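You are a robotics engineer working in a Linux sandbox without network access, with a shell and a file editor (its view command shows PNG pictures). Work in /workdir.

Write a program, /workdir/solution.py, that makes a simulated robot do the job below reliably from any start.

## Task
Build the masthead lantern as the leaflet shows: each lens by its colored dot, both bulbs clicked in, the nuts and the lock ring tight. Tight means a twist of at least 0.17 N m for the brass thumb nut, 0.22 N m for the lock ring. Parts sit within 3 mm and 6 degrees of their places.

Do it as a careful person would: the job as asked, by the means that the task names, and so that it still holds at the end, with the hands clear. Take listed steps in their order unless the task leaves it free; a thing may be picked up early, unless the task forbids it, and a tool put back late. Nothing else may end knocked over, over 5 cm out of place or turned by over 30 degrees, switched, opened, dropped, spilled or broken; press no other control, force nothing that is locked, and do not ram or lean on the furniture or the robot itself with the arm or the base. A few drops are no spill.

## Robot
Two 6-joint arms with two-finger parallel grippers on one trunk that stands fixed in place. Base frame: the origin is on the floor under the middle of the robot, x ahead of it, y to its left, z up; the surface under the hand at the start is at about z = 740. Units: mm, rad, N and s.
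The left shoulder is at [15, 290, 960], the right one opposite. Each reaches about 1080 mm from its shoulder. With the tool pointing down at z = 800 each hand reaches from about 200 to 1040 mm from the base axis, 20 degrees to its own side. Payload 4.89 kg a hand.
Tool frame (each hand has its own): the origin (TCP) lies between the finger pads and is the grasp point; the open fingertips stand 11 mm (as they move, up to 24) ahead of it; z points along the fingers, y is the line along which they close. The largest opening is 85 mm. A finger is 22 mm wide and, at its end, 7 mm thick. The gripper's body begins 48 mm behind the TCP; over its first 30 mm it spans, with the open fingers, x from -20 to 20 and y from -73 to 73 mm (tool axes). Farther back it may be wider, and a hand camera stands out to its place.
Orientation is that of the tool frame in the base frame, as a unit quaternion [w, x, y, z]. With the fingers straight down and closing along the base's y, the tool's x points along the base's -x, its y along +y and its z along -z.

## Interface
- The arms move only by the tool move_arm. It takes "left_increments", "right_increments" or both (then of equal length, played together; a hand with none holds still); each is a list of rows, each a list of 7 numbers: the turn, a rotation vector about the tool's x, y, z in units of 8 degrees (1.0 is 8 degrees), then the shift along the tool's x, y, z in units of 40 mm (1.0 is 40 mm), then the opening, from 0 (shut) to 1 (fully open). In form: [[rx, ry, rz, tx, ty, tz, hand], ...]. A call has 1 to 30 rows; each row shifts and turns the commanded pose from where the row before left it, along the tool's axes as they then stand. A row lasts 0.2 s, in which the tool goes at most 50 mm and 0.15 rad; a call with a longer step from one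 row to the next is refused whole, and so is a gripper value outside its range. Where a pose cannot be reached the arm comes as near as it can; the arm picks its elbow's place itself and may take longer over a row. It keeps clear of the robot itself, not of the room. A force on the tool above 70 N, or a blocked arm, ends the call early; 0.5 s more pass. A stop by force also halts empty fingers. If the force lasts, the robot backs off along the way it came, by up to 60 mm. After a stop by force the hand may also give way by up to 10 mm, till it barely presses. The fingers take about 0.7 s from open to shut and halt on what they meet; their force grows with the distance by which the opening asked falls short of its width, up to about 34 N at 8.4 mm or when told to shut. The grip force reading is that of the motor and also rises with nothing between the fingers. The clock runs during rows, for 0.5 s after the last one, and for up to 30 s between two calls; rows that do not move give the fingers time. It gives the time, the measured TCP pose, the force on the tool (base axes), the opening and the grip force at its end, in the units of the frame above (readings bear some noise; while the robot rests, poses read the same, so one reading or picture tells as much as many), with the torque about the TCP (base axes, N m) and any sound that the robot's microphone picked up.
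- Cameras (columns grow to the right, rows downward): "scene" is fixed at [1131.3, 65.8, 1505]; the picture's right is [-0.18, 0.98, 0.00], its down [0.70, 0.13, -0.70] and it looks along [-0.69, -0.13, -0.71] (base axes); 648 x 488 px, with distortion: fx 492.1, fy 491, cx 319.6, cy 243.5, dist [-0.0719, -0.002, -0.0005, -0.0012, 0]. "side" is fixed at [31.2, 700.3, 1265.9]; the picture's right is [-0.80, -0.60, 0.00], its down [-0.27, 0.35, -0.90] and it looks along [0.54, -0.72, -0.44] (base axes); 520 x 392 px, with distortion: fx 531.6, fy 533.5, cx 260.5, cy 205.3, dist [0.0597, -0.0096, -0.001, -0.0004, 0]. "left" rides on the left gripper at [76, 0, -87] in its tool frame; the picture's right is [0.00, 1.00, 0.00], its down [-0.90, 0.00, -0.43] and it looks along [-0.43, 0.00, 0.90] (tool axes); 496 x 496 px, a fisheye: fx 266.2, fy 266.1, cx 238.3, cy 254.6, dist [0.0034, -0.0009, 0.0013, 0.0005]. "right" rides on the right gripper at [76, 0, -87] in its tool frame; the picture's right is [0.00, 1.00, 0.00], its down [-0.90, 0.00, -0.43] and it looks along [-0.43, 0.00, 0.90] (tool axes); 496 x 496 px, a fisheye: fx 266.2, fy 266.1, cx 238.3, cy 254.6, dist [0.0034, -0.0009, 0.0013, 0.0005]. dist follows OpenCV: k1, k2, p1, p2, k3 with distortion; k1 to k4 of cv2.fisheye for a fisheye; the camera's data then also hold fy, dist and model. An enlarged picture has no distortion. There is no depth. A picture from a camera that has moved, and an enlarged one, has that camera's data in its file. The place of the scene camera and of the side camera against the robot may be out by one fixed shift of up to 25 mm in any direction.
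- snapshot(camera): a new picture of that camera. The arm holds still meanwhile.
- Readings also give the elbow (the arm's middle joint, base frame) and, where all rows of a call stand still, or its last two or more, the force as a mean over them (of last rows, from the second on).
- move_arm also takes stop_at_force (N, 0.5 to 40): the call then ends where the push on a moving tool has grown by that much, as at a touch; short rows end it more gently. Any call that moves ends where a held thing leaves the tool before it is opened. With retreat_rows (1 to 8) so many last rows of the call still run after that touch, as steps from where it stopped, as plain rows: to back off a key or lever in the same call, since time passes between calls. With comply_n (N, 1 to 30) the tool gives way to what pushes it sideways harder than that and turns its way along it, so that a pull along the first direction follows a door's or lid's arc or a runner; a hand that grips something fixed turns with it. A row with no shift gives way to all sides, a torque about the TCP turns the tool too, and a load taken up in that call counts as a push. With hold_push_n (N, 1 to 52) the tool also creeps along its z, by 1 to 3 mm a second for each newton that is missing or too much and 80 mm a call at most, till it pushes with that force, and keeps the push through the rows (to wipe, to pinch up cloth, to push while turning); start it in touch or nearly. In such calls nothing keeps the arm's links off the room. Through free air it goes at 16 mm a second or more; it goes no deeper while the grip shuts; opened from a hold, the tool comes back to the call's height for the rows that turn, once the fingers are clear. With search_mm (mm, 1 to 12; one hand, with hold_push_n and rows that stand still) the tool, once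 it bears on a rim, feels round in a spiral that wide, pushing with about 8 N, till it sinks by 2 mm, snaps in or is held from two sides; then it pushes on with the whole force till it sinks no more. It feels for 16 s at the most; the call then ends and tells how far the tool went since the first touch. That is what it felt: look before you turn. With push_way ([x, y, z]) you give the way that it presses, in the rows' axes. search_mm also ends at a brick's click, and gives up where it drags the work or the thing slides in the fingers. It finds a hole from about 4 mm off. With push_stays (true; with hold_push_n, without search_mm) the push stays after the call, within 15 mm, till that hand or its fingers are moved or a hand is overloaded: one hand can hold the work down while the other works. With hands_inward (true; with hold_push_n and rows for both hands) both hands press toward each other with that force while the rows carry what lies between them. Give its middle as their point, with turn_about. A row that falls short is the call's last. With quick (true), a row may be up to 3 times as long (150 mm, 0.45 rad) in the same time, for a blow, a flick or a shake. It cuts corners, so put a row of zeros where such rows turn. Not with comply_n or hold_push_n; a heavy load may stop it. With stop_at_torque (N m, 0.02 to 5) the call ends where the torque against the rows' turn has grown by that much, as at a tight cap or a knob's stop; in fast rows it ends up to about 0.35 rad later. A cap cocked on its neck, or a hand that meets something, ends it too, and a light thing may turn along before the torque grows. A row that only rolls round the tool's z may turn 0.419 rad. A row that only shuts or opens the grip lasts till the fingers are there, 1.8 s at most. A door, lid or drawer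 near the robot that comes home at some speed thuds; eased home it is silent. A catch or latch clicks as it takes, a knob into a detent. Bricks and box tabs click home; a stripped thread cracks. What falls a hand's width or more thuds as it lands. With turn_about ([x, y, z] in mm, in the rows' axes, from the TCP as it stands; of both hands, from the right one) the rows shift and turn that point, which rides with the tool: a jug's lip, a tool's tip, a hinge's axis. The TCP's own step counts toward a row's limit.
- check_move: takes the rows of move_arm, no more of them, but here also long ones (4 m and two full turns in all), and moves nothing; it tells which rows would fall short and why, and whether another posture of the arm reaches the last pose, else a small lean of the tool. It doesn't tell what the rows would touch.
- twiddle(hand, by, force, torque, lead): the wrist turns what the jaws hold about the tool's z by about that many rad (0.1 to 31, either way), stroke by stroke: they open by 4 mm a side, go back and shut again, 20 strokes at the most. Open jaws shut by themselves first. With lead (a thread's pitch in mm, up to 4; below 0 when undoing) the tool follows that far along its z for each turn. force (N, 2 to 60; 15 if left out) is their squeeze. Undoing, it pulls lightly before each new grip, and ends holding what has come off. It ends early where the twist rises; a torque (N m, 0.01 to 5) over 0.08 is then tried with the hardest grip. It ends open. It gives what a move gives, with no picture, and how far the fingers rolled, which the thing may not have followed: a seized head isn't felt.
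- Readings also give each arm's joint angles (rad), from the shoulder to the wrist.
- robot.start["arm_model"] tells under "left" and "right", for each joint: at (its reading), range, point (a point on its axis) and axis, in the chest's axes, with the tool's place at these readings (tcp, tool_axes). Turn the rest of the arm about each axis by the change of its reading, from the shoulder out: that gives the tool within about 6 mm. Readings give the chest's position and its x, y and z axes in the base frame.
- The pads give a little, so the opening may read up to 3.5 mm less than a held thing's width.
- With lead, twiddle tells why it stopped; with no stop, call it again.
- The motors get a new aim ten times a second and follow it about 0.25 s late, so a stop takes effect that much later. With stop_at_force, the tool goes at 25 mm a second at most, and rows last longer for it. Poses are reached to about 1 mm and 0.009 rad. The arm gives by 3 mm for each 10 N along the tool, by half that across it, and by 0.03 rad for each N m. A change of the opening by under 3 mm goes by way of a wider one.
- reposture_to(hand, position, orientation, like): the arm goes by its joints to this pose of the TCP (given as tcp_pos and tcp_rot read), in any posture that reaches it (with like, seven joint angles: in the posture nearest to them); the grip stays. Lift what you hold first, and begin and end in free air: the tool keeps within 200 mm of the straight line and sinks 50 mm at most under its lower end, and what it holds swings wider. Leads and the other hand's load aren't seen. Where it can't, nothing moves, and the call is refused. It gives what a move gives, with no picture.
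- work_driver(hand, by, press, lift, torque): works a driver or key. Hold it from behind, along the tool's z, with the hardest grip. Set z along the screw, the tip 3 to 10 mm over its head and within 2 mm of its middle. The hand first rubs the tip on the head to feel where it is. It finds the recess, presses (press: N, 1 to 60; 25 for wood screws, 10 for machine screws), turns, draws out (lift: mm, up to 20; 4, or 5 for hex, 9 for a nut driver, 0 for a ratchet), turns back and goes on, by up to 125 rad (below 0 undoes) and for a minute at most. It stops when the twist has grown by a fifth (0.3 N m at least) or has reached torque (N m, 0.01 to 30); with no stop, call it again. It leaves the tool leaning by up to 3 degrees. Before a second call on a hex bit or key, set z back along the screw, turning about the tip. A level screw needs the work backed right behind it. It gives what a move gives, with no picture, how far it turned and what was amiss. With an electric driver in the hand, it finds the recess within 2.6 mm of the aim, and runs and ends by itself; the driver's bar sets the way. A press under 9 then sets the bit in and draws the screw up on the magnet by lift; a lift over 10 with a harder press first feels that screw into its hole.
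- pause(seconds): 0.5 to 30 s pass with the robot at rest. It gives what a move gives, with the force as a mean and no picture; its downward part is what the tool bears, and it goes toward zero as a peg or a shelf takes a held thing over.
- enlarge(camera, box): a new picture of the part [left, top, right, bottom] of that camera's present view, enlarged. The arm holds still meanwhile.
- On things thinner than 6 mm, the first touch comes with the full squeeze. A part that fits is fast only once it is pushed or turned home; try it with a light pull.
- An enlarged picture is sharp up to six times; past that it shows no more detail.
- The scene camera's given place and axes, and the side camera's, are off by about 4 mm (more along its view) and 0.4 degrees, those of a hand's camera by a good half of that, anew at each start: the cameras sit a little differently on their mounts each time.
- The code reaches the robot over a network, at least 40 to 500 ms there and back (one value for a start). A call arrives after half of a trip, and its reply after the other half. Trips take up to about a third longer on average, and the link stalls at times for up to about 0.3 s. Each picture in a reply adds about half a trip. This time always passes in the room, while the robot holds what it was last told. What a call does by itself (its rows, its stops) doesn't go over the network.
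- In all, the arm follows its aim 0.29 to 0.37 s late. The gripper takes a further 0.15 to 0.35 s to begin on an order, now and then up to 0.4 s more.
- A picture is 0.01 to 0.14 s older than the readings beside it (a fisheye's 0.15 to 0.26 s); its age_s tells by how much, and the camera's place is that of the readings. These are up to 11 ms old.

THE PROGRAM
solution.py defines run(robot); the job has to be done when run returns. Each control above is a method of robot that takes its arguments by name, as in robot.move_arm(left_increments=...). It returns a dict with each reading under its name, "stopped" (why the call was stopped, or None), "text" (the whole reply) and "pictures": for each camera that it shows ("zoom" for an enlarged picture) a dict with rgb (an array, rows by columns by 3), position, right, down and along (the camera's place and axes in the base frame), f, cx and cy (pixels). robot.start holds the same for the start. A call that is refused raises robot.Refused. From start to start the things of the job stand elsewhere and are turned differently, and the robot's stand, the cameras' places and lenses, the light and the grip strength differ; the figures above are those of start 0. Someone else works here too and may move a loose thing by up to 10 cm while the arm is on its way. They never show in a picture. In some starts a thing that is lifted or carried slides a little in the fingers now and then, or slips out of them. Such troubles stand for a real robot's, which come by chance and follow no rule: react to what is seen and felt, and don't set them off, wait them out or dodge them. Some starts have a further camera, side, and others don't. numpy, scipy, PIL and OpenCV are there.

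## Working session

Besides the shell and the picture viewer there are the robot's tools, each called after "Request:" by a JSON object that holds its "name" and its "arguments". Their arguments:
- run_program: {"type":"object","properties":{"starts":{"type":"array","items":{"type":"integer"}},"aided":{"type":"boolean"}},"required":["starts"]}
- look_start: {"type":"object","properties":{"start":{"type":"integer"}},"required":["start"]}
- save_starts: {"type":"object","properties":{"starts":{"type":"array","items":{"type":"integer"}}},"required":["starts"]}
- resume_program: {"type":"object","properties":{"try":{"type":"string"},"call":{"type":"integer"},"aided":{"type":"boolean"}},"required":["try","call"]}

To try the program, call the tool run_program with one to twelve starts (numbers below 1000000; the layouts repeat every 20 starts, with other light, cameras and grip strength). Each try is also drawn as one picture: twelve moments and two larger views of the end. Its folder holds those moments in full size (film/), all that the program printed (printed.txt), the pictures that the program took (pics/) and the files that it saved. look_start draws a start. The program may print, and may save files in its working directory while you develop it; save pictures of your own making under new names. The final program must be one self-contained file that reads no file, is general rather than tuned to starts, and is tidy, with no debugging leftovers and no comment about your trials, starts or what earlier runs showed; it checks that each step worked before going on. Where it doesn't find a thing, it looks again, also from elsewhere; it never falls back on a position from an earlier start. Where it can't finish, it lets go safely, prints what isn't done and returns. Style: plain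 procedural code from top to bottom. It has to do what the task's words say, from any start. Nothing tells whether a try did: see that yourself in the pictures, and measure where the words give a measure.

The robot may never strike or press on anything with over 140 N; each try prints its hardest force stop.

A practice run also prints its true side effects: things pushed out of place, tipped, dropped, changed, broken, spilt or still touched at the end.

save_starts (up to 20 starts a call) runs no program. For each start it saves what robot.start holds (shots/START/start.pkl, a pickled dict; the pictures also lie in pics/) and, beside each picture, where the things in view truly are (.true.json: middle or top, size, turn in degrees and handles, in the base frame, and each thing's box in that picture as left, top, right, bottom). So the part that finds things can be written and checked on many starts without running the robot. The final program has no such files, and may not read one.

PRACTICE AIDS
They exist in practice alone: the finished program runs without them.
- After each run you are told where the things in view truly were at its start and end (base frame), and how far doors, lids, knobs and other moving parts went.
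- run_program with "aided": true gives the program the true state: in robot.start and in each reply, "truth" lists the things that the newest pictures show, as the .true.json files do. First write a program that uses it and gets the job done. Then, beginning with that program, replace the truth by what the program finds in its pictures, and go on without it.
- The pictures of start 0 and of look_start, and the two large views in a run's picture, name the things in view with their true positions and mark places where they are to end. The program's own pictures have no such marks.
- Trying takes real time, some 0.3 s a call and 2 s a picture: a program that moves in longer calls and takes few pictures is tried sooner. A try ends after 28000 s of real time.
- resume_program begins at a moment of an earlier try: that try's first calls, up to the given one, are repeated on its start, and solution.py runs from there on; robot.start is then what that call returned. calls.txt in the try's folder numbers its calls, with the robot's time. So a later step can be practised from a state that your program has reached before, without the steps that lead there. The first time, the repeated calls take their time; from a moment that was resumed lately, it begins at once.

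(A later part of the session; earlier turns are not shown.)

Request:
{"name": "run_program", "arguments": {"starts": [41,42,43,45,47,48,50,51,52,54,66,69], "aided": true}}

```text
start 41: the program ran to its end; ended at 1651 s after 640 calls; force stops 0; side effects: none; picture: runs/021_start41/film.png
truly, at the start (base frame, mm): lantern base middle [582.0, 196.0, 779.0], turned 14.0 degrees; light screen middle [568.0, 47.0, 764.0], turned 170.0 degrees; light screen middle [406.0, 212.0, 764.0], turned 30.0 degrees; light screen middle [435.0, 72.0, 764.0], turned 58.0 degrees; red lens middle [531.0, 326.0, 764.0], turned -112.0 degrees; green lens middle [358.0, 423.0, 764.0], turned -15.0 degrees; white lens middle [394.0, 306.0, 764.0], turned 165.0 degrees; lantern deck middle [474.0, 463.0, 763.0], turned -87.0 degrees; seal ring middle [647.0, -8.0, 744.0], turned 82.0 degrees; lens dome middle [537.0, -283.0, 760.0], turned -92.0 degrees; wide bulb middle [357.0, -47.0, 758.0], turned -147.0 degrees; slim bulb middle [490.0, -196.0, 759.0], turned 7.0 degrees; brass thumb nut middle [462.0, -21.0, 748.0], turned 83.0 degrees; brass thumb nut middle [427.0, -132.0, 748.0], turned -128.0 degrees; brass thumb nut middle [375.0, 34.0, 748.0], turned 141.0 degrees; lock ring middle [647.0, -134.0, 752.0], turned -124.0 degrees
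truly, at the end (base frame, mm): lantern base middle [580.0, 197.0, 779.0], turned 8.0 degrees; light screen middle [617.0, 218.0, 778.0], turned 31.0 degrees; light screen middle [539.0, 207.0, 778.0], turned 166.0 degrees; light screen middle [587.0, 155.0, 778.0], turned -81.0 degrees; red lens middle [622.0, 179.0, 778.0], turned -24.0 degrees; green lens middle [547.0, 167.0, 778.0], turned -137.0 degrees; white lens middle [574.0, 237.0, 778.0], turned 99.0 degrees; lantern deck middle [581.0, 197.0, 825.0], turned 8.0 degrees; seal ring middle [581.0, 198.0, 836.0], turned 73.0 degrees; lens dome middle [581.0, 197.0, 860.0], turned -96.0 degrees; wide bulb middle [580.0, 197.0, 779.0], turned -152.0 degrees; slim bulb middle [581.0, 197.0, 851.0], turned 3.0 degrees; brass thumb nut middle [522.0, 211.0, 816.0], turned -90.0 degrees; brass thumb nut middle [632.0, 228.0, 816.0], turned -164.0 degrees; brass thumb nut middle [589.0, 138.0, 816.0], turned 104.0 degrees; lock ring middle [581.0, 197.0, 836.0], turned -114.0 degrees
The lantern is built.

start 42: the program ran to its end; ended at 1722 s after 604 calls; force stops 0; side effects: none; picture: runs/021_start42/film.png
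truly, at the start (base frame, mm): lantern base middle [514.0, 80.0, 779.0], turned 61.0 degrees; light screen middle [721.0, 22.0, 772.0], turned 89.0 degrees; light screen middle [351.0, 77.0, 764.0], turned -9.0 degrees; light screen middle [407.0, -197.0, 764.0], turned 52.0 degrees; red lens middle [533.0, 209.0, 764.0], turned 95.0 degrees; green lens middle [429.0, 415.0, 764.0], turned 171.0 degrees; white lens middle [368.0, 240.0, 764.0], turned 163.0 degrees; lantern deck middle [590.0, 346.0, 763.0], turned 69.0 degrees; seal ring middle [709.0, 31.0, 744.0], turned -150.0 degrees; lens dome middle [387.0, -266.0, 760.0], turned -103.0 degrees; wide bulb middle [467.0, -227.0, 758.0], turned 94.0 degrees; slim bulb middle [584.0, -359.0, 759.0], turned 6.0 degrees; brass thumb nut middle [385.0, 26.0, 748.0], turned -88.0 degrees; brass thumb nut middle [385.0, -110.0, 748.0], turned -104.0 degrees; brass thumb nut middle [429.0, -132.0, 748.0], turned -93.0 degrees; lock ring middle [674.0, -260.0, 752.0], turned 48.0 degrees
truly, at the end (base frame, mm): lantern base middle [514.0, 79.0, 779.0], turned 63.0 degrees; light screen middle [483.0, 51.0, 778.0], turned -139.0 degrees; light screen middle [551.0, 60.0, 778.0], turned -26.0 degrees; light screen middle [517.0, 120.0, 778.0], turned 86.0 degrees; red lens middle [553.0, 100.0, 778.0], turned 29.0 degrees; green lens middle [521.0, 34.0, 778.0], turned -82.0 degrees; white lens middle [478.0, 97.0, 778.0], turned 153.0 degrees; lantern deck middle [514.0, 79.0, 825.0], turned 64.0 degrees; seal ring middle [515.0, 79.0, 836.0], turned -151.0 degrees; lens dome middle [514.0, 79.0, 860.0], turned -104.0 degrees; wide bulb middle [514.0, 79.0, 779.0], turned 96.0 degrees; slim bulb middle [514.0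, 79.0, 851.0], turned 6.0 degrees; brass thumb nut middle [519.0, 139.0, 816.0], turned -114.0 degrees; brass thumb nut middle [568.0, 52.0, 816.0], turned -134.0 degrees; brass thumb nut middle [469.0, 40.0, 816.0], turned -71.0 degrees; lock ring middle [514.0, 79.0, 836.0], turned 37.0 degrees
The lantern is built.

start 43: the program ran to its end; ended at 1578 s after 611 calls; force stops 0; side effects: none; picture: runs/021_start43/film.png
truly, at the start (base frame, mm): lantern base middle [516.0, 61.0, 779.0], turned -101.0 degrees; light screen middle [361.0, -210.0, 764.0], turned -83.0 degrees; light screen middle [727.0, -198.0, 764.0], turned 62.0 degrees; light screen middle [420.0, -331.0, 764.0], turned -112.0 degrees; red lens middle [690.0, 131.0, 764.0], turned -86.0 degrees; green lens middle [484.0, 383.0, 764.0], turned 144.0 degrees; white lens middle [394.0, 225.0, 764.0], turned -145.0 degrees; lantern deck middle [650.0, 397.0, 763.0], turned -163.0 degrees; seal ring middle [643.0, -152.0, 744.0], turned 3.0 degrees; lens dome middle [721.0, -11.0, 760.0], turned 68.0 degrees; wide bulb middle [467.0, -321.0, 758.0], turned 33.0 degrees; slim bulb middle [596.0, -258.0, 759.0], turned 11.0 degrees; brass thumb nut middle [393.0, 1.0, 748.0], turned -131.0 degrees; brass thumb nut middle [361.0, -134.0, 748.0], turned -146.0 degrees; brass thumb nut middle [372.0, -251.0, 748.0], turned -49.0 degrees; lock ring middle [622.0, -325.0, 752.0], turned -73.0 degrees
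truly, at the end (base frame, mm): lantern base middle [515.0, 61.0, 779.0], turned -103.0 degrees; light screen middle [522.0, 20.0, 778.0], turned -81.0 degrees; light screen middle [474.0, 71.0, 778.0], turned 167.0 degrees; light screen middle [539.0, 96.0, 778.0], turned 55.0 degrees; red lens middle [483.0, 30.0, 778.0], turned -136.0 degrees; green lens middle [500.0, 103.0, 778.0], turned 111.0 degrees; white lens middle [554.0, 52.0, 778.0], turned -13.0 degrees; lantern deck middle [515.0, 61.0, 825.0], turned -103.0 degrees; seal ring middle [516.0, 62.0, 836.0], turned 3.0 degrees; lens dome middle [515.0, 61.0, 860.0], turned 69.0 degrees; wide bulb middle [515.0, 61.0, 779.0], turned 32.0 degrees; slim bulb middle [515.0, 61.0, 851.0], turned 10.0 degrees; brass thumb nut middle [525.0, 2.0, 816.0], turned -164.0 degrees; brass thumb nut middle [456.0, 74.0, 816.0], turned -176.0 degrees; brass thumb nut middle [549.0, 110.0, 816.0], turned -76.0 degrees; lock ring middle [515.0, 61.0, 836.0], turned -82.0 degrees
The lantern is built.

start 45: the program ran to its end; ended at 1856 s after 633 calls; force stops 0; side effects: none; picture: runs/021_start45/film.png
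truly, at the start (base frame, mm): lantern base middle [543.0, 239.0, 779.0], turned 177.0 degrees; light screen middle [305.0, 117.0, 764.0], turned 45.0 degrees; light screen middle [307.0, -137.0, 764.0], turned 90.0 degrees; light screen middle [484.0, 106.0, 764.0], turned -5.0 degrees; red lens middle [484.0, 375.0, 764.0], turned 54.0 degrees; green lens middle [427.0, 490.0, 764.0], turned 60.0 degrees; white lens middle [346.0, 234.0, 764.0], turned 169.0 degrees; lantern deck middle [631.0, 472.0, 763.0], turned -17.0 degrees; seal ring middle [615.0, 57.0, 744.0], turned -105.0 degrees; lens dome middle [367.0, -145.0, 760.0], turned 62.0 degrees; wide bulb middle [581.0, -17.0, 758.0], turned -51.0 degrees; slim bulb middle [421.0, -69.0, 759.0], turned 25.0 degrees; brass thumb nut middle [423.0, 181.0, 748.0], turned -95.0 degrees; brass thumb nut middle [357.0, 58.0, 748.0], turned -66.0 degrees; brass thumb nut middle [391.0, 4.0, 748.0], turned -23.0 degrees; lock ring middle [654.0, -203.0, 752.0], turned -86.0 degrees
truly, at the end (base frame, mm): lantern base middle [541.0, 239.0, 779.0], turned -179.0 degrees; light screen middle [541.0, 281.0, 778.0], turned 91.0 degrees; light screen middle [503.0, 222.0, 778.0], turned -157.0 degrees; light screen middle [581.0, 223.0, 778.0], turned -21.0 degrees; red lens middle [503.0, 264.0, 778.0], turned 147.0 degrees; green lens middle [579.0, 265.0, 778.0], turned 34.0 degrees; white lens middle [542.0, 198.0, 778.0], turned -89.0 degrees; lantern deck middle [542.0, 239.0, 825.0], turned -179.0 degrees; seal ring middle [542.0, 239.0, 836.0], turned -72.0 degrees; lens dome middle [541.0, 239.0, 860.0], turned 64.0 degrees; wide bulb middle [541.0, 239.0, 779.0], turned -46.0 degrees; slim bulb middle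 [542.0, 239.0, 851.0], turned 29.0 degrees; brass thumb nut middle [597.0, 217.0, 816.0], turned -118.0 degrees; brass thumb nut middle [540.0, 299.0, 816.0], turned -91.0 degrees; brass thumb nut middle [486.0, 215.0, 816.0], turned -16.0 degrees; lock ring middle [542.0, 239.0, 836.0], turned -94.0 degrees
The lantern is built.

start 47: the program ran to its end; ended at 2188 s after 650 calls; force stops 0; side effects: none; picture: runs/021_start47/film.png
truly, at the start (base frame, mm): lantern base middle [612.0, 108.0, 779.0], turned -62.0 degrees; light screen middle [412.0, 216.0, 764.0], turned -103.0 degrees; light screen middle [697.0, -87.0, 764.0], turned -5.0 degrees; light screen middle [451.0, -99.0, 764.0], turned 124.0 degrees; red lens middle [534.0, 261.0, 764.0], turned -84.0 degrees; green lens middle [411.0, 471.0, 764.0], turned -153.0 degrees; white lens middle [441.0, 345.0, 764.0], turned 171.0 degrees; lantern deck middle [579.0, 404.0, 763.0], turned 130.0 degrees; seal ring middle [611.0, -61.0, 744.0], turned -173.0 degrees; lens dome middle [677.0, -293.0, 760.0], turned 131.0 degrees; wide bulb middle [675.0, -123.0, 758.0], turned -84.0 degrees; slim bulb middle [467.0, -290.0, 759.0], turned 111.0 degrees; brass thumb nut middle [428.0, -13.0, 748.0], turned 175.0 degrees; brass thumb nut middle [396.0, -66.0, 748.0], turned 124.0 degrees; brass thumb nut middle [452.0, -199.0, 748.0], turned -18.0 degrees; lock ring middle [792.0, -65.0, 752.0], turned 153.0 degrees
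truly, at the end (base frame, mm): lantern base middle [609.0, 107.0, 779.0], turned -71.0 degrees; light screen middle [611.0, 150.0, 778.0], turned 87.0 degrees; light screen middle [569.0, 93.0, 778.0], turned -161.0 degrees; light screen middle [637.0, 75.0, 778.0], turned -48.0 degrees; red lens middle [598.0, 64.0, 778.0], turned -104.0 degrees; green lens middle [573.0, 135.0, 778.0], turned 143.0 degrees; white lens middle [648.0, 120.0, 778.0], turned 19.0 degrees; lantern deck middle [608.0, 107.0, 825.0], turned -72.0 degrees; seal ring middle [609.0, 107.0, 836.0], turned -177.0 degrees; lens dome middle [608.0, 107.0, 860.0], turned 123.0 degrees; wide bulb middle [609.0, 107.0, 779.0], turned -137.0 degrees; slim bulb middle [608.0, 107.0, 851.0], turned 107.0 degrees; brass thumb nut middle [552.0, 88.0, 816.0], turned 92.0 degrees; brass thumb nut middle [648.0, 62.0, 816.0], turned 94.0 degrees; brass thumb nut middle [613.0, 167.0, 816.0], turned -3.0 degrees; lock ring middle [608.0, 107.0, 836.0], turned 128.0 degrees
The lantern is built.

start 48: the program ran to its end; ended at 1866 s after 639 calls; force stops 0; side effects: none; picture: runs/021_start48/film.png
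truly, at the start (base frame, mm): lantern base middle [401.0, 145.0, 779.0], turned -73.0 degrees; light screen middle [528.0, 19.0, 778.0], turned -135.0 degrees; light screen middle [529.0, -131.0, 778.0], turned 101.0 degrees; light screen middle [501.0, -273.0, 764.0], turned 37.0 degrees; red lens middle [416.0, 321.0, 764.0], turned 150.0 degrees; green lens middle [371.0, 417.0, 764.0], turned -68.0 degrees; white lens middle [314.0, 305.0, 764.0], turned 102.0 degrees; lantern deck middle [559.0, 485.0, 763.0], turned 68.0 degrees; seal ring middle [571.0, 82.0, 744.0], turned 89.0 degrees; lens dome middle [655.0, -107.0, 760.0], turned -104.0 degrees; wide bulb middle [617.0, -6.0, 758.0], turned 60.0 degrees; slim bulb middle [374.0, -164.0, 759.0], turned -47.0 degrees; brass thumb nut middle [389.0, 12.0, 748.0], turned 98.0 degrees; brass thumb nut middle [338.0, 18.0, 748.0], turned -89.0 degrees; brass thumb nut middle [335.0, -85.0, 748.0], turned 99.0 degrees; lock ring middle [602.0, -198.0, 752.0], turned -101.0 degrees
truly, at the end (base frame, mm): lantern base middle [401.0, 145.0, 779.0], turned -76.0 degrees; light screen middle [425.0, 112.0, 778.0], turned -55.0 degrees; light screen middle [407.0, 187.0, 778.0], turned 81.0 degrees; light screen middle [359.0, 136.0, 778.0], turned -167.0 degrees; red lens middle [385.0, 103.0, 778.0], turned -110.0 degrees; green lens middle [367.0, 176.0, 778.0], turned 138.0 degrees; white lens middle [441.0, 155.0, 778.0], turned 12.0 degrees; lantern deck middle [401.0, 145.0, 825.0], turned -77.0 degrees; seal ring middle [401.0, 146.0, 836.0], turned 43.0 degrees; lens dome middle [400.0, 145.0, 860.0], turned -104.0 degrees; wide bulb middle [401.0, 145.0, 779.0], turned 57.0 degrees; slim bulb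 middle [401.0, 145.0, 851.0], turned -49.0 degrees; brass thumb nut middle [342.0, 131.0, 816.0], turned 11.0 degrees; brass thumb nut middle [410.0, 205.0, 816.0], turned -174.0 degrees; brass thumb nut middle [436.0, 97.0, 816.0], turned 72.0 degrees; lock ring middle [401.0, 145.0, 836.0], turned -91.0 degrees
The lantern is built.

start 50: the program ran to its end; ended at 1700 s after 660 calls; force stops 0; side effects: none; picture: runs/021_start50/film.png
truly, at the start (base frame, mm): lantern base middle [502.0, 86.0, 779.0], turned -90.0 degrees; light screen middle [306.0, -156.0, 764.0], turned -31.0 degrees; light screen middle [360.0, -7.0, 764.0], turned 136.0 degrees; light screen middle [359.0, -252.0, 764.0], turned 50.0 degrees; red lens middle [430.0, 217.0, 764.0], turned 60.0 degrees; green lens middle [280.0, 250.0, 764.0], turned -176.0 degrees; white lens middle [337.0, 263.0, 764.0], turned -5.0 degrees; lantern deck middle [481.0, 451.0, 763.0], turned 179.0 degrees; seal ring middle [626.0, 45.0, 744.0], turned -79.0 degrees; lens dome middle [317.0, 88.0, 760.0], turned -141.0 degrees; wide bulb middle [409.0, -318.0, 758.0], turned 172.0 degrees; slim bulb middle [403.0, -357.0, 759.0], turned -45.0 degrees; brass thumb nut middle [344.0, -23.0, 748.0], turned 23.0 degrees; brass thumb nut middle [345.0, -75.0, 748.0], turned 10.0 degrees; brass thumb nut middle [297.0, -106.0, 748.0], turned 89.0 degrees; lock ring middle [592.0, -229.0, 752.0], turned 84.0 degrees
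truly, at the end (base frame, mm): lantern base middle [501.0, 86.0, 779.0], turned -89.0 degrees; light screen middle [459.0, 86.0, 778.0], turned -180.0 degrees; light screen middle [517.0, 125.0, 778.0], turned 68.0 degrees; light screen middle [518.0, 47.0, 778.0], turned -67.0 degrees; red lens middle [476.0, 47.0, 778.0], turned -123.0 degrees; green lens middle [475.0, 123.0, 778.0], turned 125.0 degrees; white lens middle [543.0, 86.0, 778.0], turned 0.0 degrees; lantern deck middle [501.0, 85.0, 825.0], turned -89.0 degrees; seal ring middle [501.0, 86.0, 836.0], turned -16.0 degrees; lens dome middle [501.0, 86.0, 860.0], turned -149.0 degrees; wide bulb middle [501.0, 86.0, 779.0], turned 172.0 degrees; slim bulb middle [501.0, 85.0, 851.0], turned -44.0 degrees; brass thumb nut middle [524.0, 141.0, 816.0], turned 1.0 degrees; brass thumb nut middle [441.0, 85.0, 816.0], turned -14.0 degrees; brass thumb nut middle [525.0, 31.0, 816.0], turned 66.0 degrees; lock ring middle [501.0, 85.0, 836.0], turned 86.0 degrees
The lantern is built.

start 51: the program ran to its end; ended at 1768 s after 628 calls; force stops 0; side effects: none; picture: runs/021_start51/film.png
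truly, at the start (base frame, mm): lantern base middle [624.0, 90.0, 779.0], turned 99.0 degrees; light screen middle [350.0, -258.0, 764.0], turned 58.0 degrees; light screen middle [647.0, -351.0, 764.0], turned -124.0 degrees; light screen middle [493.0, -14.0, 764.0], turned -5.0 degrees; red lens middle [491.0, 217.0, 764.0], turned -170.0 degrees; green lens middle [405.0, 307.0, 764.0], turned -104.0 degrees; white lens middle [448.0, 85.0, 764.0], turned -127.0 degrees; lantern deck middle [667.0, 371.0, 763.0], turned -30.0 degrees; seal ring middle [741.0, -69.0, 744.0], turned 139.0 degrees; lens dome middle [733.0, -185.0, 760.0], turned -18.0 degrees; wide bulb middle [601.0, -230.0, 749.0], turned -104.0 degrees; slim bulb middle [586.0, -338.0, 759.0], turned 51.0 degrees; brass thumb nut middle [393.0, -138.0, 748.0], turned -22.0 degrees; brass thumb nut middle [468.0, -143.0, 748.0], turned -4.0 degrees; brass thumb nut middle [445.0, -198.0, 748.0], turned -137.0 degrees; lock ring middle [648.0, -253.0, 752.0], turned 15.0 degrees
truly, at the end (base frame, mm): lantern base middle [623.0, 90.0, 779.0], turned 98.0 degrees; light screen middle [665.0, 95.0, 778.0], turned 8.0 degrees; light screen middle [612.0, 49.0, 778.0], turned -105.0 degrees; light screen middle [602.0, 126.0, 778.0], turned 120.0 degrees; red lens middle [643.0, 131.0, 778.0], turned 63.0 degrees; green lens middle [653.0, 56.0, 778.0], turned -48.0 degrees; white lens middle [582.0, 84.0, 778.0], turned -171.0 degrees; lantern deck middle [623.0, 90.0, 825.0], turned 97.0 degrees; seal ring middle [623.0, 90.0, 836.0], turned 138.0 degrees; lens dome middle [623.0, 90.0, 860.0], turned -20.0 degrees; wide bulb middle [623.0, 90.0, 779.0], turned 175.0 degrees; slim bulb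 middle [623.0, 90.0, 851.0], turned 65.0 degrees; brass thumb nut middle [682.0, 98.0, 816.0], turned -53.0 degrees; brass thumb nut middle [593.0, 142.0, 816.0], turned -38.0 degrees; brass thumb nut middle [607.0, 32.0, 816.0], turned -120.0 degrees; lock ring middle [623.0, 90.0, 836.0], turned -6.0 degrees
The lantern is built.

start 52: the program ran to its end; ended at 1684 s after 654 calls; force stops 0; side effects: none; picture: runs/021_start52/film.png
truly, at the start (base frame, mm): lantern base middle [628.0, 158.0, 779.0], turned 10.0 degrees; light screen middle [368.0, 105.0, 764.0], turned -138.0 degrees; light screen middle [416.0, 43.0, 764.0], turned -7.0 degrees; light screen middle [713.0, -120.0, 764.0], turned -35.0 degrees; red lens middle [474.0, 240.0, 764.0], turned 77.0 degrees; green lens middle [424.0, 490.0, 764.0], turned 179.0 degrees; white lens middle [488.0, 109.0, 764.0], turned 167.0 degrees; lantern deck middle [560.0, 433.0, 763.0], turned 156.0 degrees; seal ring middle [617.0, 18.0, 744.0], turned -99.0 degrees; lens dome middle [646.0, -60.0, 760.0], turned 168.0 degrees; wide bulb middle [656.0, -145.0, 758.0], turned 163.0 degrees; slim bulb middle [443.0, -146.0, 759.0], turned 0.0 degrees; brass thumb nut middle [414.0, 165.0, 748.0], turned 121.0 degrees; brass thumb nut middle [461.0, -28.0, 748.0], turned 153.0 degrees; brass thumb nut middle [393.0, -11.0, 748.0], turned -14.0 degrees; lock ring middle [637.0, -239.0, 752.0], turned -79.0 degrees
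truly, at the end (base frame, mm): lantern base middle [628.0, 158.0, 779.0], turned 14.0 degrees; light screen middle [663.0, 183.0, 778.0], turned 37.0 degrees; light screen middle [639.0, 118.0, 778.0], turned -76.0 degrees; light screen middle [586.0, 164.0, 778.0], turned 172.0 degrees; red lens middle [671.0, 142.0, 778.0], turned -21.0 degrees; green lens middle [598.0, 124.0, 778.0], turned -131.0 degrees; white lens middle [619.0, 198.0, 778.0], turned 103.0 degrees; lantern deck middle [629.0, 158.0, 825.0], turned 14.0 degrees; seal ring middle [628.0, 158.0, 836.0], turned -49.0 degrees; lens dome middle [628.0, 157.0, 860.0], turned 172.0 degrees; wide bulb middle [628.0, 158.0, 779.0], turned -178.0 degrees; slim bulb middle [629.0, 158.0, 851.0], turned 5.0 degrees; brass thumb nut middle [643.0, 100.0, 816.0], turned 98.0 degrees; brass thumb nut middle [676.0, 194.0, 816.0], turned 137.0 degrees; brass thumb nut middle [569.0, 167.0, 816.0], turned -37.0 degrees; lock ring middle [629.0, 158.0, 836.0], turned -90.0 degrees
The lantern is built.

start 54: the program ran to its end; ended at 1566 s after 656 calls; force stops 0; side effects: none; picture: runs/021_start54/film.png
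truly, at the start (base frame, mm): lantern base middle [605.0, 232.0, 779.0], turned -100.0 degrees; light screen middle [732.0, -2.0, 764.0], turned -143.0 degrees; light screen middle [754.0, 228.0, 764.0], turned -175.0 degrees; light screen middle [663.0, 8.0, 764.0], turned 138.0 degrees; red lens middle [514.0, 386.0, 764.0], turned 88.0 degrees; green lens middle [529.0, 539.0, 764.0], turned 126.0 degrees; white lens middle [440.0, 280.0, 764.0], turned -123.0 degrees; lantern deck middle [780.0, 506.0, 763.0], turned -47.0 degrees; seal ring middle [681.0, 39.0, 744.0], turned -8.0 degrees; lens dome middle [779.0, 63.0, 760.0], turned 87.0 degrees; wide bulb middle [467.0, -114.0, 758.0], turned -89.0 degrees; slim bulb middle [498.0, -159.0, 759.0], turned 23.0 degrees; brass thumb nut middle [477.0, 59.0, 748.0], turned 104.0 degrees; brass thumb nut middle [495.0, -57.0, 748.0], turned -100.0 degrees; brass thumb nut middle [444.0, 8.0, 748.0], turned 77.0 degrees; lock ring middle [760.0, -118.0, 752.0], turned 67.0 degrees
truly, at the end (base frame, mm): lantern base middle [603.0, 232.0, 779.0], turned -102.0 degrees; light screen middle [627.0, 267.0, 778.0], turned 55.0 degrees; light screen middle [611.0, 191.0, 778.0], turned -80.0 degrees; light screen middle [562.0, 241.0, 778.0], turned 168.0 degrees; red lens middle [570.0, 201.0, 778.0], turned -136.0 degrees; green lens middle [587.0, 274.0, 778.0], turned 111.0 degrees; white lens middle [643.0, 224.0, 778.0], turned -12.0 degrees; lantern deck middle [603.0, 231.0, 825.0], turned -102.0 degrees; seal ring middle [603.0, 231.0, 836.0], turned 6.0 degrees; lens dome middle [603.0, 232.0, 860.0], turned 83.0 degrees; wide bulb middle [603.0, 232.0, 779.0], turned -91.0 degrees; slim bulb middle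 [603.0, 231.0, 851.0], turned 21.0 degrees; brass thumb nut middle [614.0, 173.0, 816.0], turned 74.0 degrees; brass thumb nut middle [637.0, 281.0, 816.0], turned -128.0 degrees; brass thumb nut middle [544.0, 244.0, 816.0], turned 45.0 degrees; lock ring middle [603.0, 231.0, 836.0], turned 59.0 degrees
The lantern is built.

start 66: the program ran to its end; ended at 1904 s after 645 calls; force stops 0; side effects: none; picture: runs/021_start66/film.png
truly, at the start (base frame, mm): lantern base middle [465.0, 163.0, 779.0], turned 49.0 degrees; light screen middle [524.0, -231.0, 764.0], turned -138.0 degrees; light screen middle [628.0, 148.0, 764.0], turned 139.0 degrees; light screen middle [334.0, -75.0, 764.0], turned 2.0 degrees; red lens middle [436.0, 358.0, 764.0], turned -119.0 degrees; green lens middle [292.0, 527.0, 764.0], turned -51.0 degrees; white lens middle [318.0, 263.0, 764.0], turned 6.0 degrees; lantern deck middle [494.0, 516.0, 763.0], turned 169.0 degrees; seal ring middle [541.0, -16.0, 744.0], turned -171.0 degrees; lens dome middle [624.0, -85.0, 760.0], turned 60.0 degrees; wide bulb middle [343.0, 17.0, 758.0], turned 41.0 degrees; slim bulb middle [358.0, -171.0, 759.0], turned -97.0 degrees; brass thumb nut middle [296.0, 9.0, 748.0], turned 65.0 degrees; brass thumb nut middle [282.0, 55.0, 748.0], turned -98.0 degrees; brass thumb nut middle [275.0, -58.0, 748.0], turned 35.0 degrees; lock ring middle [607.0, -228.0, 752.0], turned -157.0 degrees
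truly, at the end (base frame, mm): lantern base middle [464.0, 165.0, 779.0], turned 50.0 degrees; light screen middle [496.0, 138.0, 778.0], turned -40.0 degrees; light screen middle [477.0, 205.0, 778.0], turned 73.0 degrees; light screen middle [426.0, 145.0, 778.0], turned -153.0 degrees; red lens middle [507.0, 177.0, 778.0], turned 17.0 degrees; green lens middle [459.0, 120.0, 778.0], turned -96.0 degrees; white lens middle [433.0, 191.0, 778.0], turned 140.0 degrees; lantern deck middle [465.0, 164.0, 825.0], turned 50.0 degrees; seal ring middle [464.0, 165.0, 836.0], turned -171.0 degrees; lens dome middle [464.0, 165.0, 860.0], turned 56.0 degrees; wide bulb middle [464.0, 165.0, 779.0], turned 43.0 degrees; slim bulb middle [465.0, 164.0, 851.0], turned -97.0 degrees; brass thumb nut middle [510.0, 126.0, 816.0], turned 86.0 degrees; brass thumb nut middle [410.0, 137.0, 816.0], turned -89.0 degrees; brass thumb nut middle [482.0, 222.0, 816.0], turned 36.0 degrees; lock ring middle [465.0, 164.0, 836.0], turned -166.0 degrees
The lantern is built.

start 69: the program ran to its end; ended at 1560 s after 600 calls; force stops 0; side effects: none; picture: runs/021_start69/film.png
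truly, at the start (base frame, mm): lantern base middle [500.0, 187.0, 779.0], turned 14.0 degrees; light screen middle [661.0, -57.0, 764.0], turned 109.0 degrees; light screen middle [602.0, -217.0, 764.0], turned 177.0 degrees; light screen middle [536.0, -266.0, 764.0], turned 81.0 degrees; red lens middle [342.0, 312.0, 764.0], turned -81.0 degrees; green lens middle [337.0, 446.0, 764.0], turned -173.0 degrees; white lens middle [334.0, 203.0, 764.0], turned 161.0 degrees; lantern deck middle [474.0, 471.0, 763.0], turned 157.0 degrees; seal ring middle [582.0, 22.0, 744.0], turned -67.0 degrees; lens dome middle [673.0, 81.0, 760.0], turned -33.0 degrees; wide bulb middle [418.0, -34.0, 758.0], turned 86.0 degrees; slim bulb middle [392.0, -214.0, 759.0], turned -36.0 degrees; brass thumb nut middle [471.0, 70.0, 748.0], turned -88.0 degrees; brass thumb nut middle [341.0, 83.0, 748.0], turned -48.0 degrees; brass thumb nut middle [368.0, -1.0, 748.0], turned -46.0 degrees; lock ring middle [616.0, -148.0, 752.0], turned -29.0 degrees
truly, at the end (base frame, mm): lantern base middle [500.0, 188.0, 779.0], turned 19.0 degrees; light screen middle [458.0, 191.0, 778.0], turned 176.0 degrees; light screen middle [531.0, 217.0, 778.0], turned 41.0 degrees; light screen middle [513.0, 149.0, 778.0], turned -71.0 degrees; red lens middle [544.0, 177.0, 778.0], turned -15.0 degrees; green lens middle [472.0, 152.0, 778.0], turned -127.0 degrees; white lens middle [486.0, 228.0, 778.0], turned 109.0 degrees; lantern deck middle [499.0, 188.0, 825.0], turned 19.0 degrees; seal ring middle [499.0, 189.0, 836.0], turned -93.0 degrees; lens dome middle [498.0, 189.0, 860.0], turned -28.0 degrees; wide bulb middle [500.0, 188.0, 779.0], turned 91.0 degrees; slim bulb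 middle [499.0, 188.0, 851.0], turned -31.0 degrees; brass thumb nut middle [544.0, 228.0, 816.0], turned 144.0 degrees; brass thumb nut middle [440.0, 192.0, 816.0], turned -58.0 degrees; brass thumb nut middle [519.0, 132.0, 816.0], turned -72.0 degrees; lock ring middle [499.0, 188.0, 836.0], turned -46.0 degrees
The lantern is built.
```

```bash
cd /workdir; cp -r dev/src dev/src_021; ./sm 021; for d in runs/021*; do echo -n "$(basename $d): "; awk '/^STEP/{s=$2} /VIEW.*line_up$/{c[s]++} / tighten /{t[s]++} /build_in|press/{} END{for(k in c) if(c[k]>1) printf "%s x%d, ",k,c[k]; for(k in t) if(t[k]>2) printf "tw%s x%d, ",k,t[k]; print ""}' $d/log.txt; done; grep -h DEPTH runs/021*/log.txt | awk '{n=$2; v=$(NF-2); if(!(n in lo)||v<lo[n])lo[n]=v; if(!(n in hi)||v>hi[n])hi[n]=v} END{for(n in lo) print n,lo[n],hi[n]}'; ls runs/021_start47; grep -c . runs/021_start47/calls.txt
```

```text
== 021_start41 END t 1650.7 cpu 43
  10: the nut slipped out of the fingers.
  12: the fingers did not close on the seal.
  15: The lantern is built.
== 021_start42 END t 1721.6 cpu 44
  15: The lantern is built.
== 021_start43 END t 1577.8 cpu 41
  15: The lantern is built.
== 021_start45 END t 1855.9 cpu 46
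  15: The lantern is built.
== 021_start47 END t 2187.7 cpu 46
  13: the dome has slid in the fingers.
  15: The lantern is built.
== 021_start48 END t 1865.6 cpu 46
  15: The lantern is built.
== 021_start50 END t 1700.2 cpu 49
  0: the wide bulb is not where it was seen.
      2   0: the fingers did not close on the wide bulb.
  0: the wide bulb is not where it was seen.
  15: The lantern is built.
== 021_start51 END t 1767.4 cpu 45
  15: The lantern is built.
== 021_start52 END t 1684.3 cpu 47
  2: the screen slipped out of the fingers.
  15: The lantern is built.
== 021_start54 END t 1565.8 cpu 41
  6: the white lens has slid in the fingers.
  15: The lantern is built.
== 021_start66 END t 1903.4 cpu 47
  15: The lantern is built.
== 021_start69 END t 1560.0 cpu 45
  7: the deck slipped out of the fingers.
  15: The lantern is built.
021_start41: tw8 x3, tw9 x3, tw10 x3, tw14 x3, 
021_start42: 7 x2, tw8 x3, tw9 x3, tw10 x3, tw14 x3, 
021_start43: tw8 x3, tw9 x3, tw10 x3, tw14 x3, 
021_start45: tw8 x3, tw9 x3, tw10 x3, tw14 x3, 
021_start47: 13 x2, tw8 x5, tw9 x4, tw10 x3, tw14 x3, 
021_start48: tw8 x3, tw9 x3, tw10 x3, tw14 x3, 
021_start50: tw8 x3, tw9 x3, tw10 x3, tw14 x3, 
021_start51: tw8 x3, tw9 x3, tw10 x3, tw14 x3, 
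021_start52: 5 x2, tw8 x3, tw9 x3, tw10 x3, tw14 x3, 
021_start54: 6 x2, tw8 x3, tw9 x3, tw10 x3, tw14 x3, 
021_start66: tw8 x3, tw9 x4, tw10 x3, tw14 x3, 
021_start69: tw8 x3, tw9 x3, tw10 x3, tw14 x3, 
lock -0.5 0.0
slim -1.4 -0.8
screen -1.9 1.2
nut -0.3 0.9
red -1.0 0.5
white -1.2 0.2
deck -0.5 0.3
wide -0.8 -0.1
dome -0.9 -0.3
seal -0.2 0.3
green -1.5 2.0
calls.txt
film
film.png
log.txt
meta.pkl
pics
printed.txt
solution.py
650
```

View /workdir/runs/021_start47/film.png

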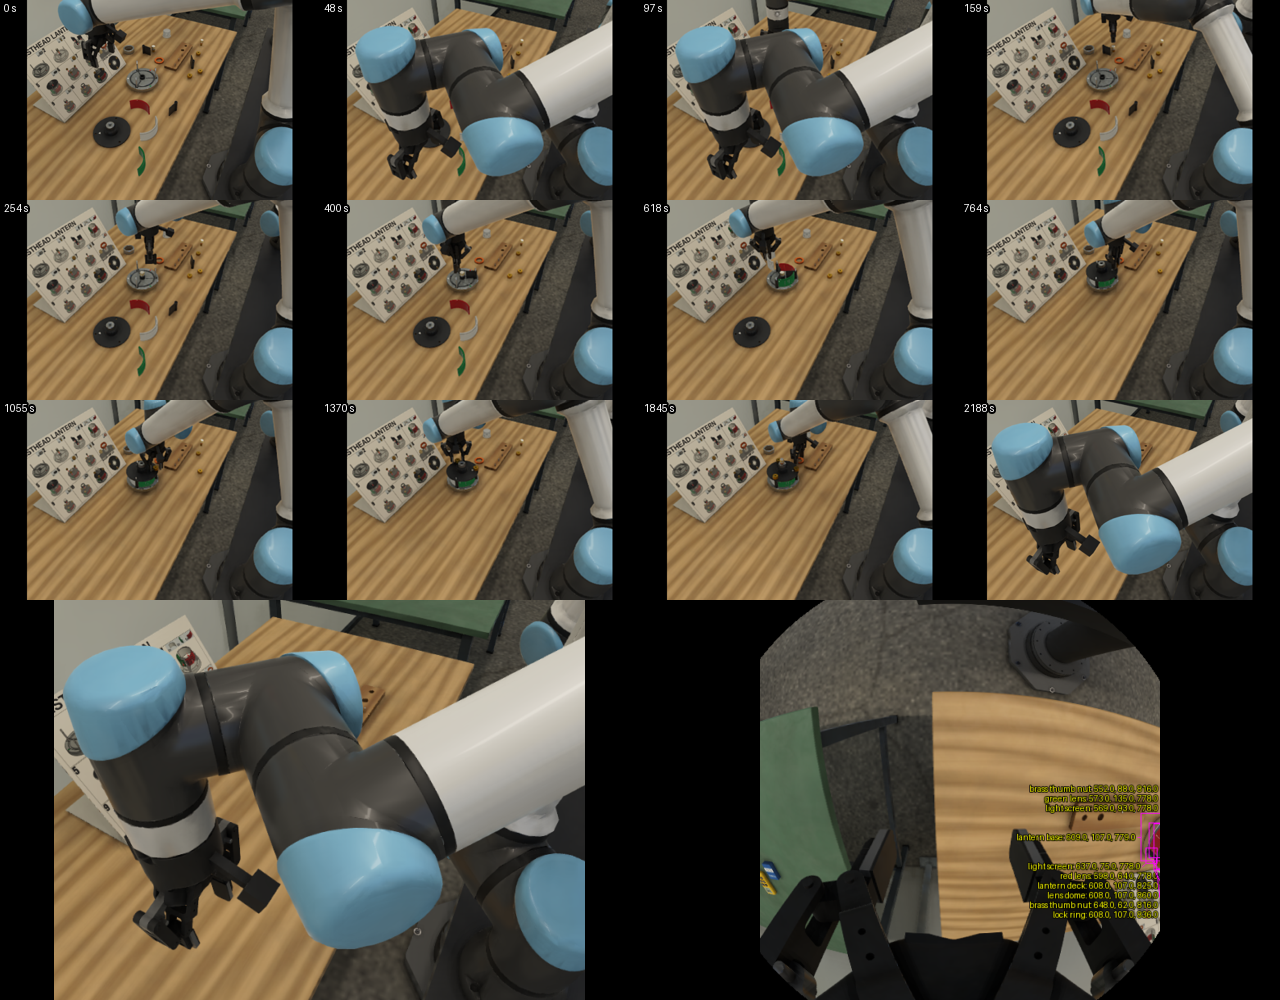

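```bash
cd /workdir; W=190 ./lg 021_start50 0 "servo/move|calibrate|survey|pick_up/measure.*q0.[0-3]" | awk '/STEP 0 wide/{on=1} on{print} /line_up/{exit}' | awk '!(/FIT/ && $0==p){print} {p=$0}' | cut -c1-175 | head -70
```

```text
STEP 0 wide bulb t 117.8 cpu 4
 SIGHT wide bulb 8 0.78 [406. -319.] err [-3.2 -0.9 -1.1] | 0.25 [402. -362.] err [-7.1 -43.9 -1.1] | 0.24 [336. 314.] err [-73.5 631.7 -1.1] | 0.22 [298. -148.] err [-110.9 1
76 t124 look_down/travel l [481.1 -318. 925.] y0.2 w 85.4 
78 VIEW 24 fetch/find/look_down
 SIGHT wide bulb 1 0.78 [409. -318.] err [-0.2 0.4 -1.1] | 0.41 [404. -357.] err [-4.6 -38.5 -1.1]
79 t129 pick_up/travel l [410.9 -316.9 835.] y14.9 w 29.2 
 MOVED wide bulb [409.0, -318.0, 758.0] 172.0 -> [340.0, -326.0, 758.0] 172.0 0
81 VIEW 25 fetch/pick_up
PRINT Setback: the wide bulb is not where it was seen.
82 t132 look_down/travel l [484.2 -318.5 924.5] y-0.2 w 29.2 
84 VIEW 26 fetch/find/look_down
 SIGHT wide bulb 1 0.33 [401. -357.] err [60.7 -30.6 -1.1]
85 t136 look_down/travel l [478.1 -357.5 924.7] y0.3 w 29.2 
87 VIEW 27 fetch/find/look_down
 SIGHT wide bulb 1 0.30 [404. -358.] err [63.7 -32.3 -1.1] | 0.18 [334. -318.] err [-6.2 7.8 -8.6] tilt 90.0/0
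88 t140 pick_up/travel l [402.7 -357. 832.7] y-0.2 w 29.2 
90 VIEW 28 fetch/pick_up
 FIT pick_up/measure wide bulb q0.41 [404.7 -358.4 739.5] y1.4 d [0.9 -0.1 0.] err [64.7 -32.4 -1.1]
 FIT pick_up/measure wide bulb q0.43 [405. -358. 739.5] y1.6 d [-1.8 0.3 0.] err [65. -32. -1.1]
 FIT pick_up/measure wide bulb q0.41 [404.7 -356. 739.5] y-2.8 d [-0.5 -0.3 0.] err [64.7 -30. -1.1]
 FIT pick_up/measure wide bulb q0.44 [404.7 -358.5 739.5] y6.3 d [-0.6 2.4 0.] err [64.6 -32.5 -1.1]
 FIT pick_up/measure wide bulb q0.44 [404.2 -358. 741.9] y5.2 d [0.4 0.3 -3.6] err [64.1 -32. 1.3]
 FIT pick_up/measure wide bulb q0.44 [404.3 -356.6 741.6] y-0.1 d [2. -0.9 -3.9] err [64.2 -30.6 1.]
 FIT pick_up/measure wide bulb q0.48 [404. -357.9 736.9] y2.8 d [3.2 0.4 -8.6] err [63.9 -31.9 -3.7]
 FIT pick_up/measure wide bulb q0.46 [403.8 -358.4 741.8] y6.7 d [1.6 2.5 -3.7] err [63.8 -32.4 1.2]
 FIT pick_up/measure wide bulb q0.40 [403.4 -358.7 743.7] y3.1 d [1.1 2.2 -9.8] err [63.3 -32.7 3.1]
 FIT pick_up/measure wide bulb q0.48 [404.1 -358. 736.9] y2.5 d [0.1 -0.1 -0.1] err [64. -32. -3.7]
 FIT pick_up/measure wide bulb q0.48 [404.7 -358.5 739.5] y2.5 d [0.6 -0.5 0.] err [64.6 -32.5 -1.1]
91 t143 fetch/pick_up l [404.7 -358. 833.7] y2.3 w 29.2 
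92 t146 close_on/approach l [405.9 -360.1 784.3] y2.7 w 29.2 
96 t152 pick_up/close_on/set_opening l [404.1 -358.6 781.6] y2.9 w 16.1 
97 t153 pick_up/close_on/set_opening l [404.2 -358.6 781.6] y2.9 w 29.7 
98 t155 pick_up/close_on l [403.7 -357. 821.1] y2.9 w 29.7 
PRINT Setback: the fingers did not close on the wide bulb.
99 t162 park/travel l [422. 597.8 994.9] y-0.2 w 29.7 
100 t164 park/travel l [422. 597.8 994.9] y-0.2 w 29.7 
101 t166 look_down/travel r [480.9 -357.6 926.2] y-0.1 w 85.2 
103 VIEW 29 fetch/find/look_down
 SIGHT wide bulb 1 0.27 [403. -356.] err [63. -30.3 -1.1]
104 t171 pick_up/travel r [401.8 -355.6 834.7] y-0.1 w 29.5 
106 VIEW 30 fetch/pick_up
 FIT pick_up/measure wide bulb q0.40 [404.8 -356.8 739.5] y-1.7 d [1.8 -0.6 0.] err [64.8 -30.8 -1.1]
 FIT pick_up/measure wide bulb q0.41 [405. -356.9 739.5] y-3.5 d [-1. -0.6 0.] err [65. -30.9 -1.1]
 FIT pick_up/measure wide bulb q0.41 [404.9 -356.9 739.5] y-3.3 d [0.4 -3.2 0.] err [64.9 -30.9 -1.1]
 FIT pick_up/measure wide bulb q0.40 [402.5 -359.4 739.5] y-0.2 d [1. -0.5 -0.] err [62.5 -33.4 -1.1]
 FIT pick_up/measure wide bulb q0.43 [405.2 -359.3 739.5] y-0.2 d [0.7 -0.4 -0.] err [65.2 -33.3 -1.1]
 FIT pick_up/measure wide bulb q0.46 [404.4 -357.2 741.4] y0.1 d [1.3 -0.9 -4.1] err [64.4 -31.2 0.8]
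 FIT pick_up/measure wide bulb q0.44 [404.4 -357. 741.3] y-3.0 d [-0.3 -3.3 -4.2] err [64.3 -31. 0.7]
 FIT pick_up/measure wide bulb q0.40 [404. -356.7 739.1] y-1.0 d [2.3 -3. -6.4] err [63.9 -30.7 -1.5]
 FIT pick_up/measure wide bulb q0.47 [404.1 -359.2 742.1] y0.8 d [2.5 -0.3 -3.4] err [64.1 -33.2 1.5]
 FIT pick_up/measure wide bulb q0.43 [404.4 -356.8 741.1] y0.7 d [-0. 0.3 -0.3] err [64.4 -30.8 0.5]
 FIT pick_up/measure wide bulb q0.50 [405.1 -359.5 739.5] y-0.2 d [-0.1 -0.3 0.] err [65. -33.5 -1.1]
107 t174 fetch/pick_up r [404.8 -359.2 834.] y-0.1 w 29.5 
108 t177 close_on/approach r [404.6 -361.3 782.5] y-0.1 w 29.5 
110 t180 pick_up/close_on/set_opening r [405.4 -359.4 781.3] y-0.1 w 16.2 
111 t182 pick_up/close_on/set_opening r [405.4 -359.4 781.3] y-0.1 w 29.8 
112 t184 pick_up/close_on r [405.2 -358.6 821.8] y-0.1 w 29.8 
PRINT Setback: the fingers did not close on the wide bulb.
113 t186 look_down/travel r [478.6 -355.9 923.] y-0.1 w 29.8 
115 VIEW 31 fetch/find/look_down
 SIGHT wide bulb 1 0.30 [404. -360.] err [64.3 -33.9 -1.1]
116 t191 pick_up/travel r [404.3 -359.8 836.5] y30.0 w 29.8 
118 VIEW 32 fetch/pick_up
 FIT pick_up/measure wide bulb q0.42 [405. -359.3 739.5] y0.5 d [0.7 0.6 0.] err [65. -33.3 -1.1]
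 FIT pick_up/measure wide bulb q0.40 [405.3 -359.3 739.5] y2.7 d [-2. 0.6 0.] err [65.3 -33.3 -1.1]
 FIT pick_up/measure wide bulb q0.40 [404.8 -357.3 739.5] y-1.1 d [-1. 0.1 0.] err [64.7 -31.3 -1.1]
 FIT pick_up/measure wide bulb q0.41 [403.4 -357. 739.5] y-1.5 d [0.5 0.3 0.] err [63.3 -31. -1.1]
 FIT pick_up/measure wide bulb q0.41 [404.6 -359.9 739.5] y1.4 d [-1.2 2.6 0.] err [64.6 -33.9 -1.1]
 FIT pick_up/measure wide bulb q0.42 [404.6 -359.3 741.7] y2.0 d [0.2 0.5 -3.8] err [64.5 -33.3 1.1]
 FIT pick_up/measure wide bulb q0.47 [404.2 -358. 741.7] y-3.6 d [1.4 -0.8 -3.8] err [64.2 -32. 1.1]
```

```bash
cd /workdir; for s in 47 45 43; do grep -h " tighten" runs/021_start$s/log.txt | sed -E 's/ +/ /g; s/F \[[^]]*\]//' | cut -c1-150; done
```

```text
383 t841 tighten l [559.1 79. 838. ] y-169.6  Mz 0.0 w 36.0 ['fingers rolled: 18.675', 'strokes: 7']
384 t906 tighten l [558.7 79. 835.3] y-169.7  Mz 0.01 w 37.0 ['fingers rolled: 15.708', 'strokes: 6']
385 t975 tighten l [558.3 79.1 834.2] y-169.1  Mz 0.01 w 35.5 ['fingers rolled: 15.708', 'strokes: 6']
386 t1055 tighten l [557.8 79.6 832.8] y-50.3  Mz -0.02 w 35.4 ['fingers rolled: 10.489', 'strokes: 8']
387 t1111 tighten l [556.8 79.6 832.6] y111.3  Mz -0.02 w 35.4 STOP the twist at the wrist rose to the torque asked for ['fingers rolled: 7.191', 'str
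422 t1241 tighten l [656.2 68.3 835.9] y-170.0  Mz 0.0 w 35.0 ['fingers rolled: 18.675', 'strokes: 7']
423 t1304 tighten l [655.8 68.3 833.6] y-169.9  Mz -0.02 w 35.0 ['fingers rolled: 15.708', 'strokes: 6']
424 t1370 tighten l [655.5 68.3 832. ] y-58.2  Mz 0.02 w 35.0 STOP it turns too hard, or the strokes slip, at about 0.23 N m ['fingers rolled: 6.754',
439 t1479 tighten l [650.9 63.9 832.4] y48.6  Mz 0.0 w 35.4 STOP the twist at the wrist rose to the torque asked for ['fingers rolled: 7.767', 'stroke
475 t1611 tighten l [608.5 167. 838.3] y-159.6  Mz 0.02 w 36.7 ['fingers rolled: 18.5', 'strokes: 7']
476 t1674 tighten l [609.5 167.2 835.5] y-159.6  Mz -0.02 w 35.6 ['fingers rolled: 15.708', 'strokes: 6']
477 t1749 tighten l [608.5 167. 834.8] y102.9  Mz -0.02 w 35.6 STOP the twist at the wrist rose to the torque asked for ['fingers rolled: 11.118', 'st
638 t2138 tighten r [608. 106.8 851.3] y-119.3  Mz 0.0 w 71.6 ['fingers rolled: 17.802', 'strokes: 7']
639 t2163 tighten r [608.5 107.2 851.6] y-18.2  Mz 0.0 w 71.6 STOP the twist at the wrist rose to the torque asked for ['fingers rolled: 1.065', 'stro
640 t2166 tighten/set_opening r [608.5 107.2 851.7] y-18.2  Mz 0.02 w 56.9 
641 t2168 tighten r [608.6 107. 851.5] y-19.3  Mz -0.2 w 57.1 STOP stopped in row 7 (right hand): the torque grew by the amount asked; the commanded p
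395 t890 tighten l [546.3 299.8 839. ] y-150.5  Mz -0.02 w 35.4 ['fingers rolled: 18.326', 'strokes: 7']
396 t952 tighten l [546.6 300. 837.1] y-150.7  Mz -0.03 w 35.4 ['fingers rolled: 15.708', 'strokes: 6']
397 t987 tighten l [546.2 299.6 836.5] y37.6  Mz 0.0 w 35.4 STOP the twist at the wrist rose to the torque asked for ['fingers rolled: 3.962', 'stroke
434 t1120 tighten l [485.6 219.5 839.1] y-159.7  Mz -0.03 w 35.6 ['fingers rolled: 18.5', 'strokes: 7']
435 t1182 tighten l [485.3 218.9 836.6] y-159.6  Mz 0.0 w 35.6 ['fingers rolled: 15.708', 'strokes: 6']
436 t1218 tighten l [485.4 219. 835.9] y22.5  Mz -0.02 w 35.6 STOP the twist at the wrist rose to the torque asked for ['fingers rolled: 3.962', 'stro
467 t1339 tighten l [596.1 213.7 838.8] y-160.8  Mz -0.01 w 36.9 ['fingers rolled: 18.5', 'strokes: 7']
468 t1401 tighten l [595.9 213.4 836.9] y-160.8  Mz -0.01 w 36.6 ['fingers rolled: 15.708', 'strokes: 6']
469 t1435 tighten l [596. 213.5 836.8] y-18.6  Mz -0.02 w 35.6 STOP the twist at the wrist rose to the torque asked for ['fingers rolled: 3.508', 'str
621 t1805 tighten r [542.4 239.5 851.8] y-109.7  Mz 0.0 w 72.1 ['fingers rolled: 17.628', 'strokes: 7']
622 t1830 tighten r [542.8 238.8 850.4] y-14.1  Mz 0.01 w 72.3 STOP the twist at the wrist rose to the torque asked for ['fingers rolled: 1.396', 'str
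623 t1832 tighten/set_opening r [542.8 238.7 850.5] y-14.2  Mz 0.03 w 57.2 
624 t1834 tighten r [543. 238.6 850.3] y-15.4  Mz -0.34 w 56.9 STOP stopped in row 7 (right hand): the torque grew by the amount asked; the commanded 
386 t720 tighten l [456.5 73. 838.8] y-179.9  Mz -0.02 w 36.8 ['fingers rolled: 18.85', 'strokes: 7']
387 t784 tighten l [456.5 73.4 836.9] y-179.9  Mz 0.01 w 36.3 ['fingers rolled: 15.708', 'strokes: 6']
388 t818 tighten l [456.4 73.4 836.7] y-41.9  Mz 0.02 w 36.5 STOP the twist at the wrist rose to the torque asked for ['fingers rolled: 3.508', 'strok
425 t934 tighten l [526. 1.8 836.7] y-179.9  Mz -0.01 w 35.3 ['fingers rolled: 18.85', 'strokes: 7']
426 t996 tighten l [525.9 1.4 834.5] y-179.9  Mz 0.01 w 35.3 ['fingers rolled: 15.708', 'strokes: 6']
427 t1030 tighten l [525.9 1.8 833.1] y-29.3  Mz -0.01 w 35.3 STOP the twist at the wrist rose to the torque asked for ['fingers rolled: 3.508', 'stro
460 t1145 tighten r [549.5 110.5 839.2] y-109.8  Mz 0.01 w 35.5 ['fingers rolled: 17.628', 'strokes: 7']
461 t1207 tighten r [549.4 110.9 838.5] y-109.5  Mz 0.01 w 35.5 ['fingers rolled: 15.708', 'strokes: 6']
462 t1242 tighten r [549.4 110.7 838.6] y28.0  Mz 0.01 w 35.5 STOP the twist at the wrist rose to the torque asked for ['fingers rolled: 4.59', 'strok
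599 t1528 tighten r [515.2 61.2 852.4] y-120.1  Mz 0.02 w 72.0 ['fingers rolled: 17.802', 'strokes: 7']
600 t1551 tighten r [515.2 61.1 852.1] y58.9  Mz 0.02 w 72.0 STOP the twist at the wrist rose to the torque asked for ['fingers rolled: 0.681', 'strok
601 t1554 tighten/set_opening r [515.2 61.1 852.3] y58.9  Mz 0.04 w 58.3 
602 t1561 tighten r [515.9 61.3 849.7] y41.8  Mz -0.15 w 56.8 STOP stopped in row 20 (right hand): the torque grew by the amount asked; the commanded 
```

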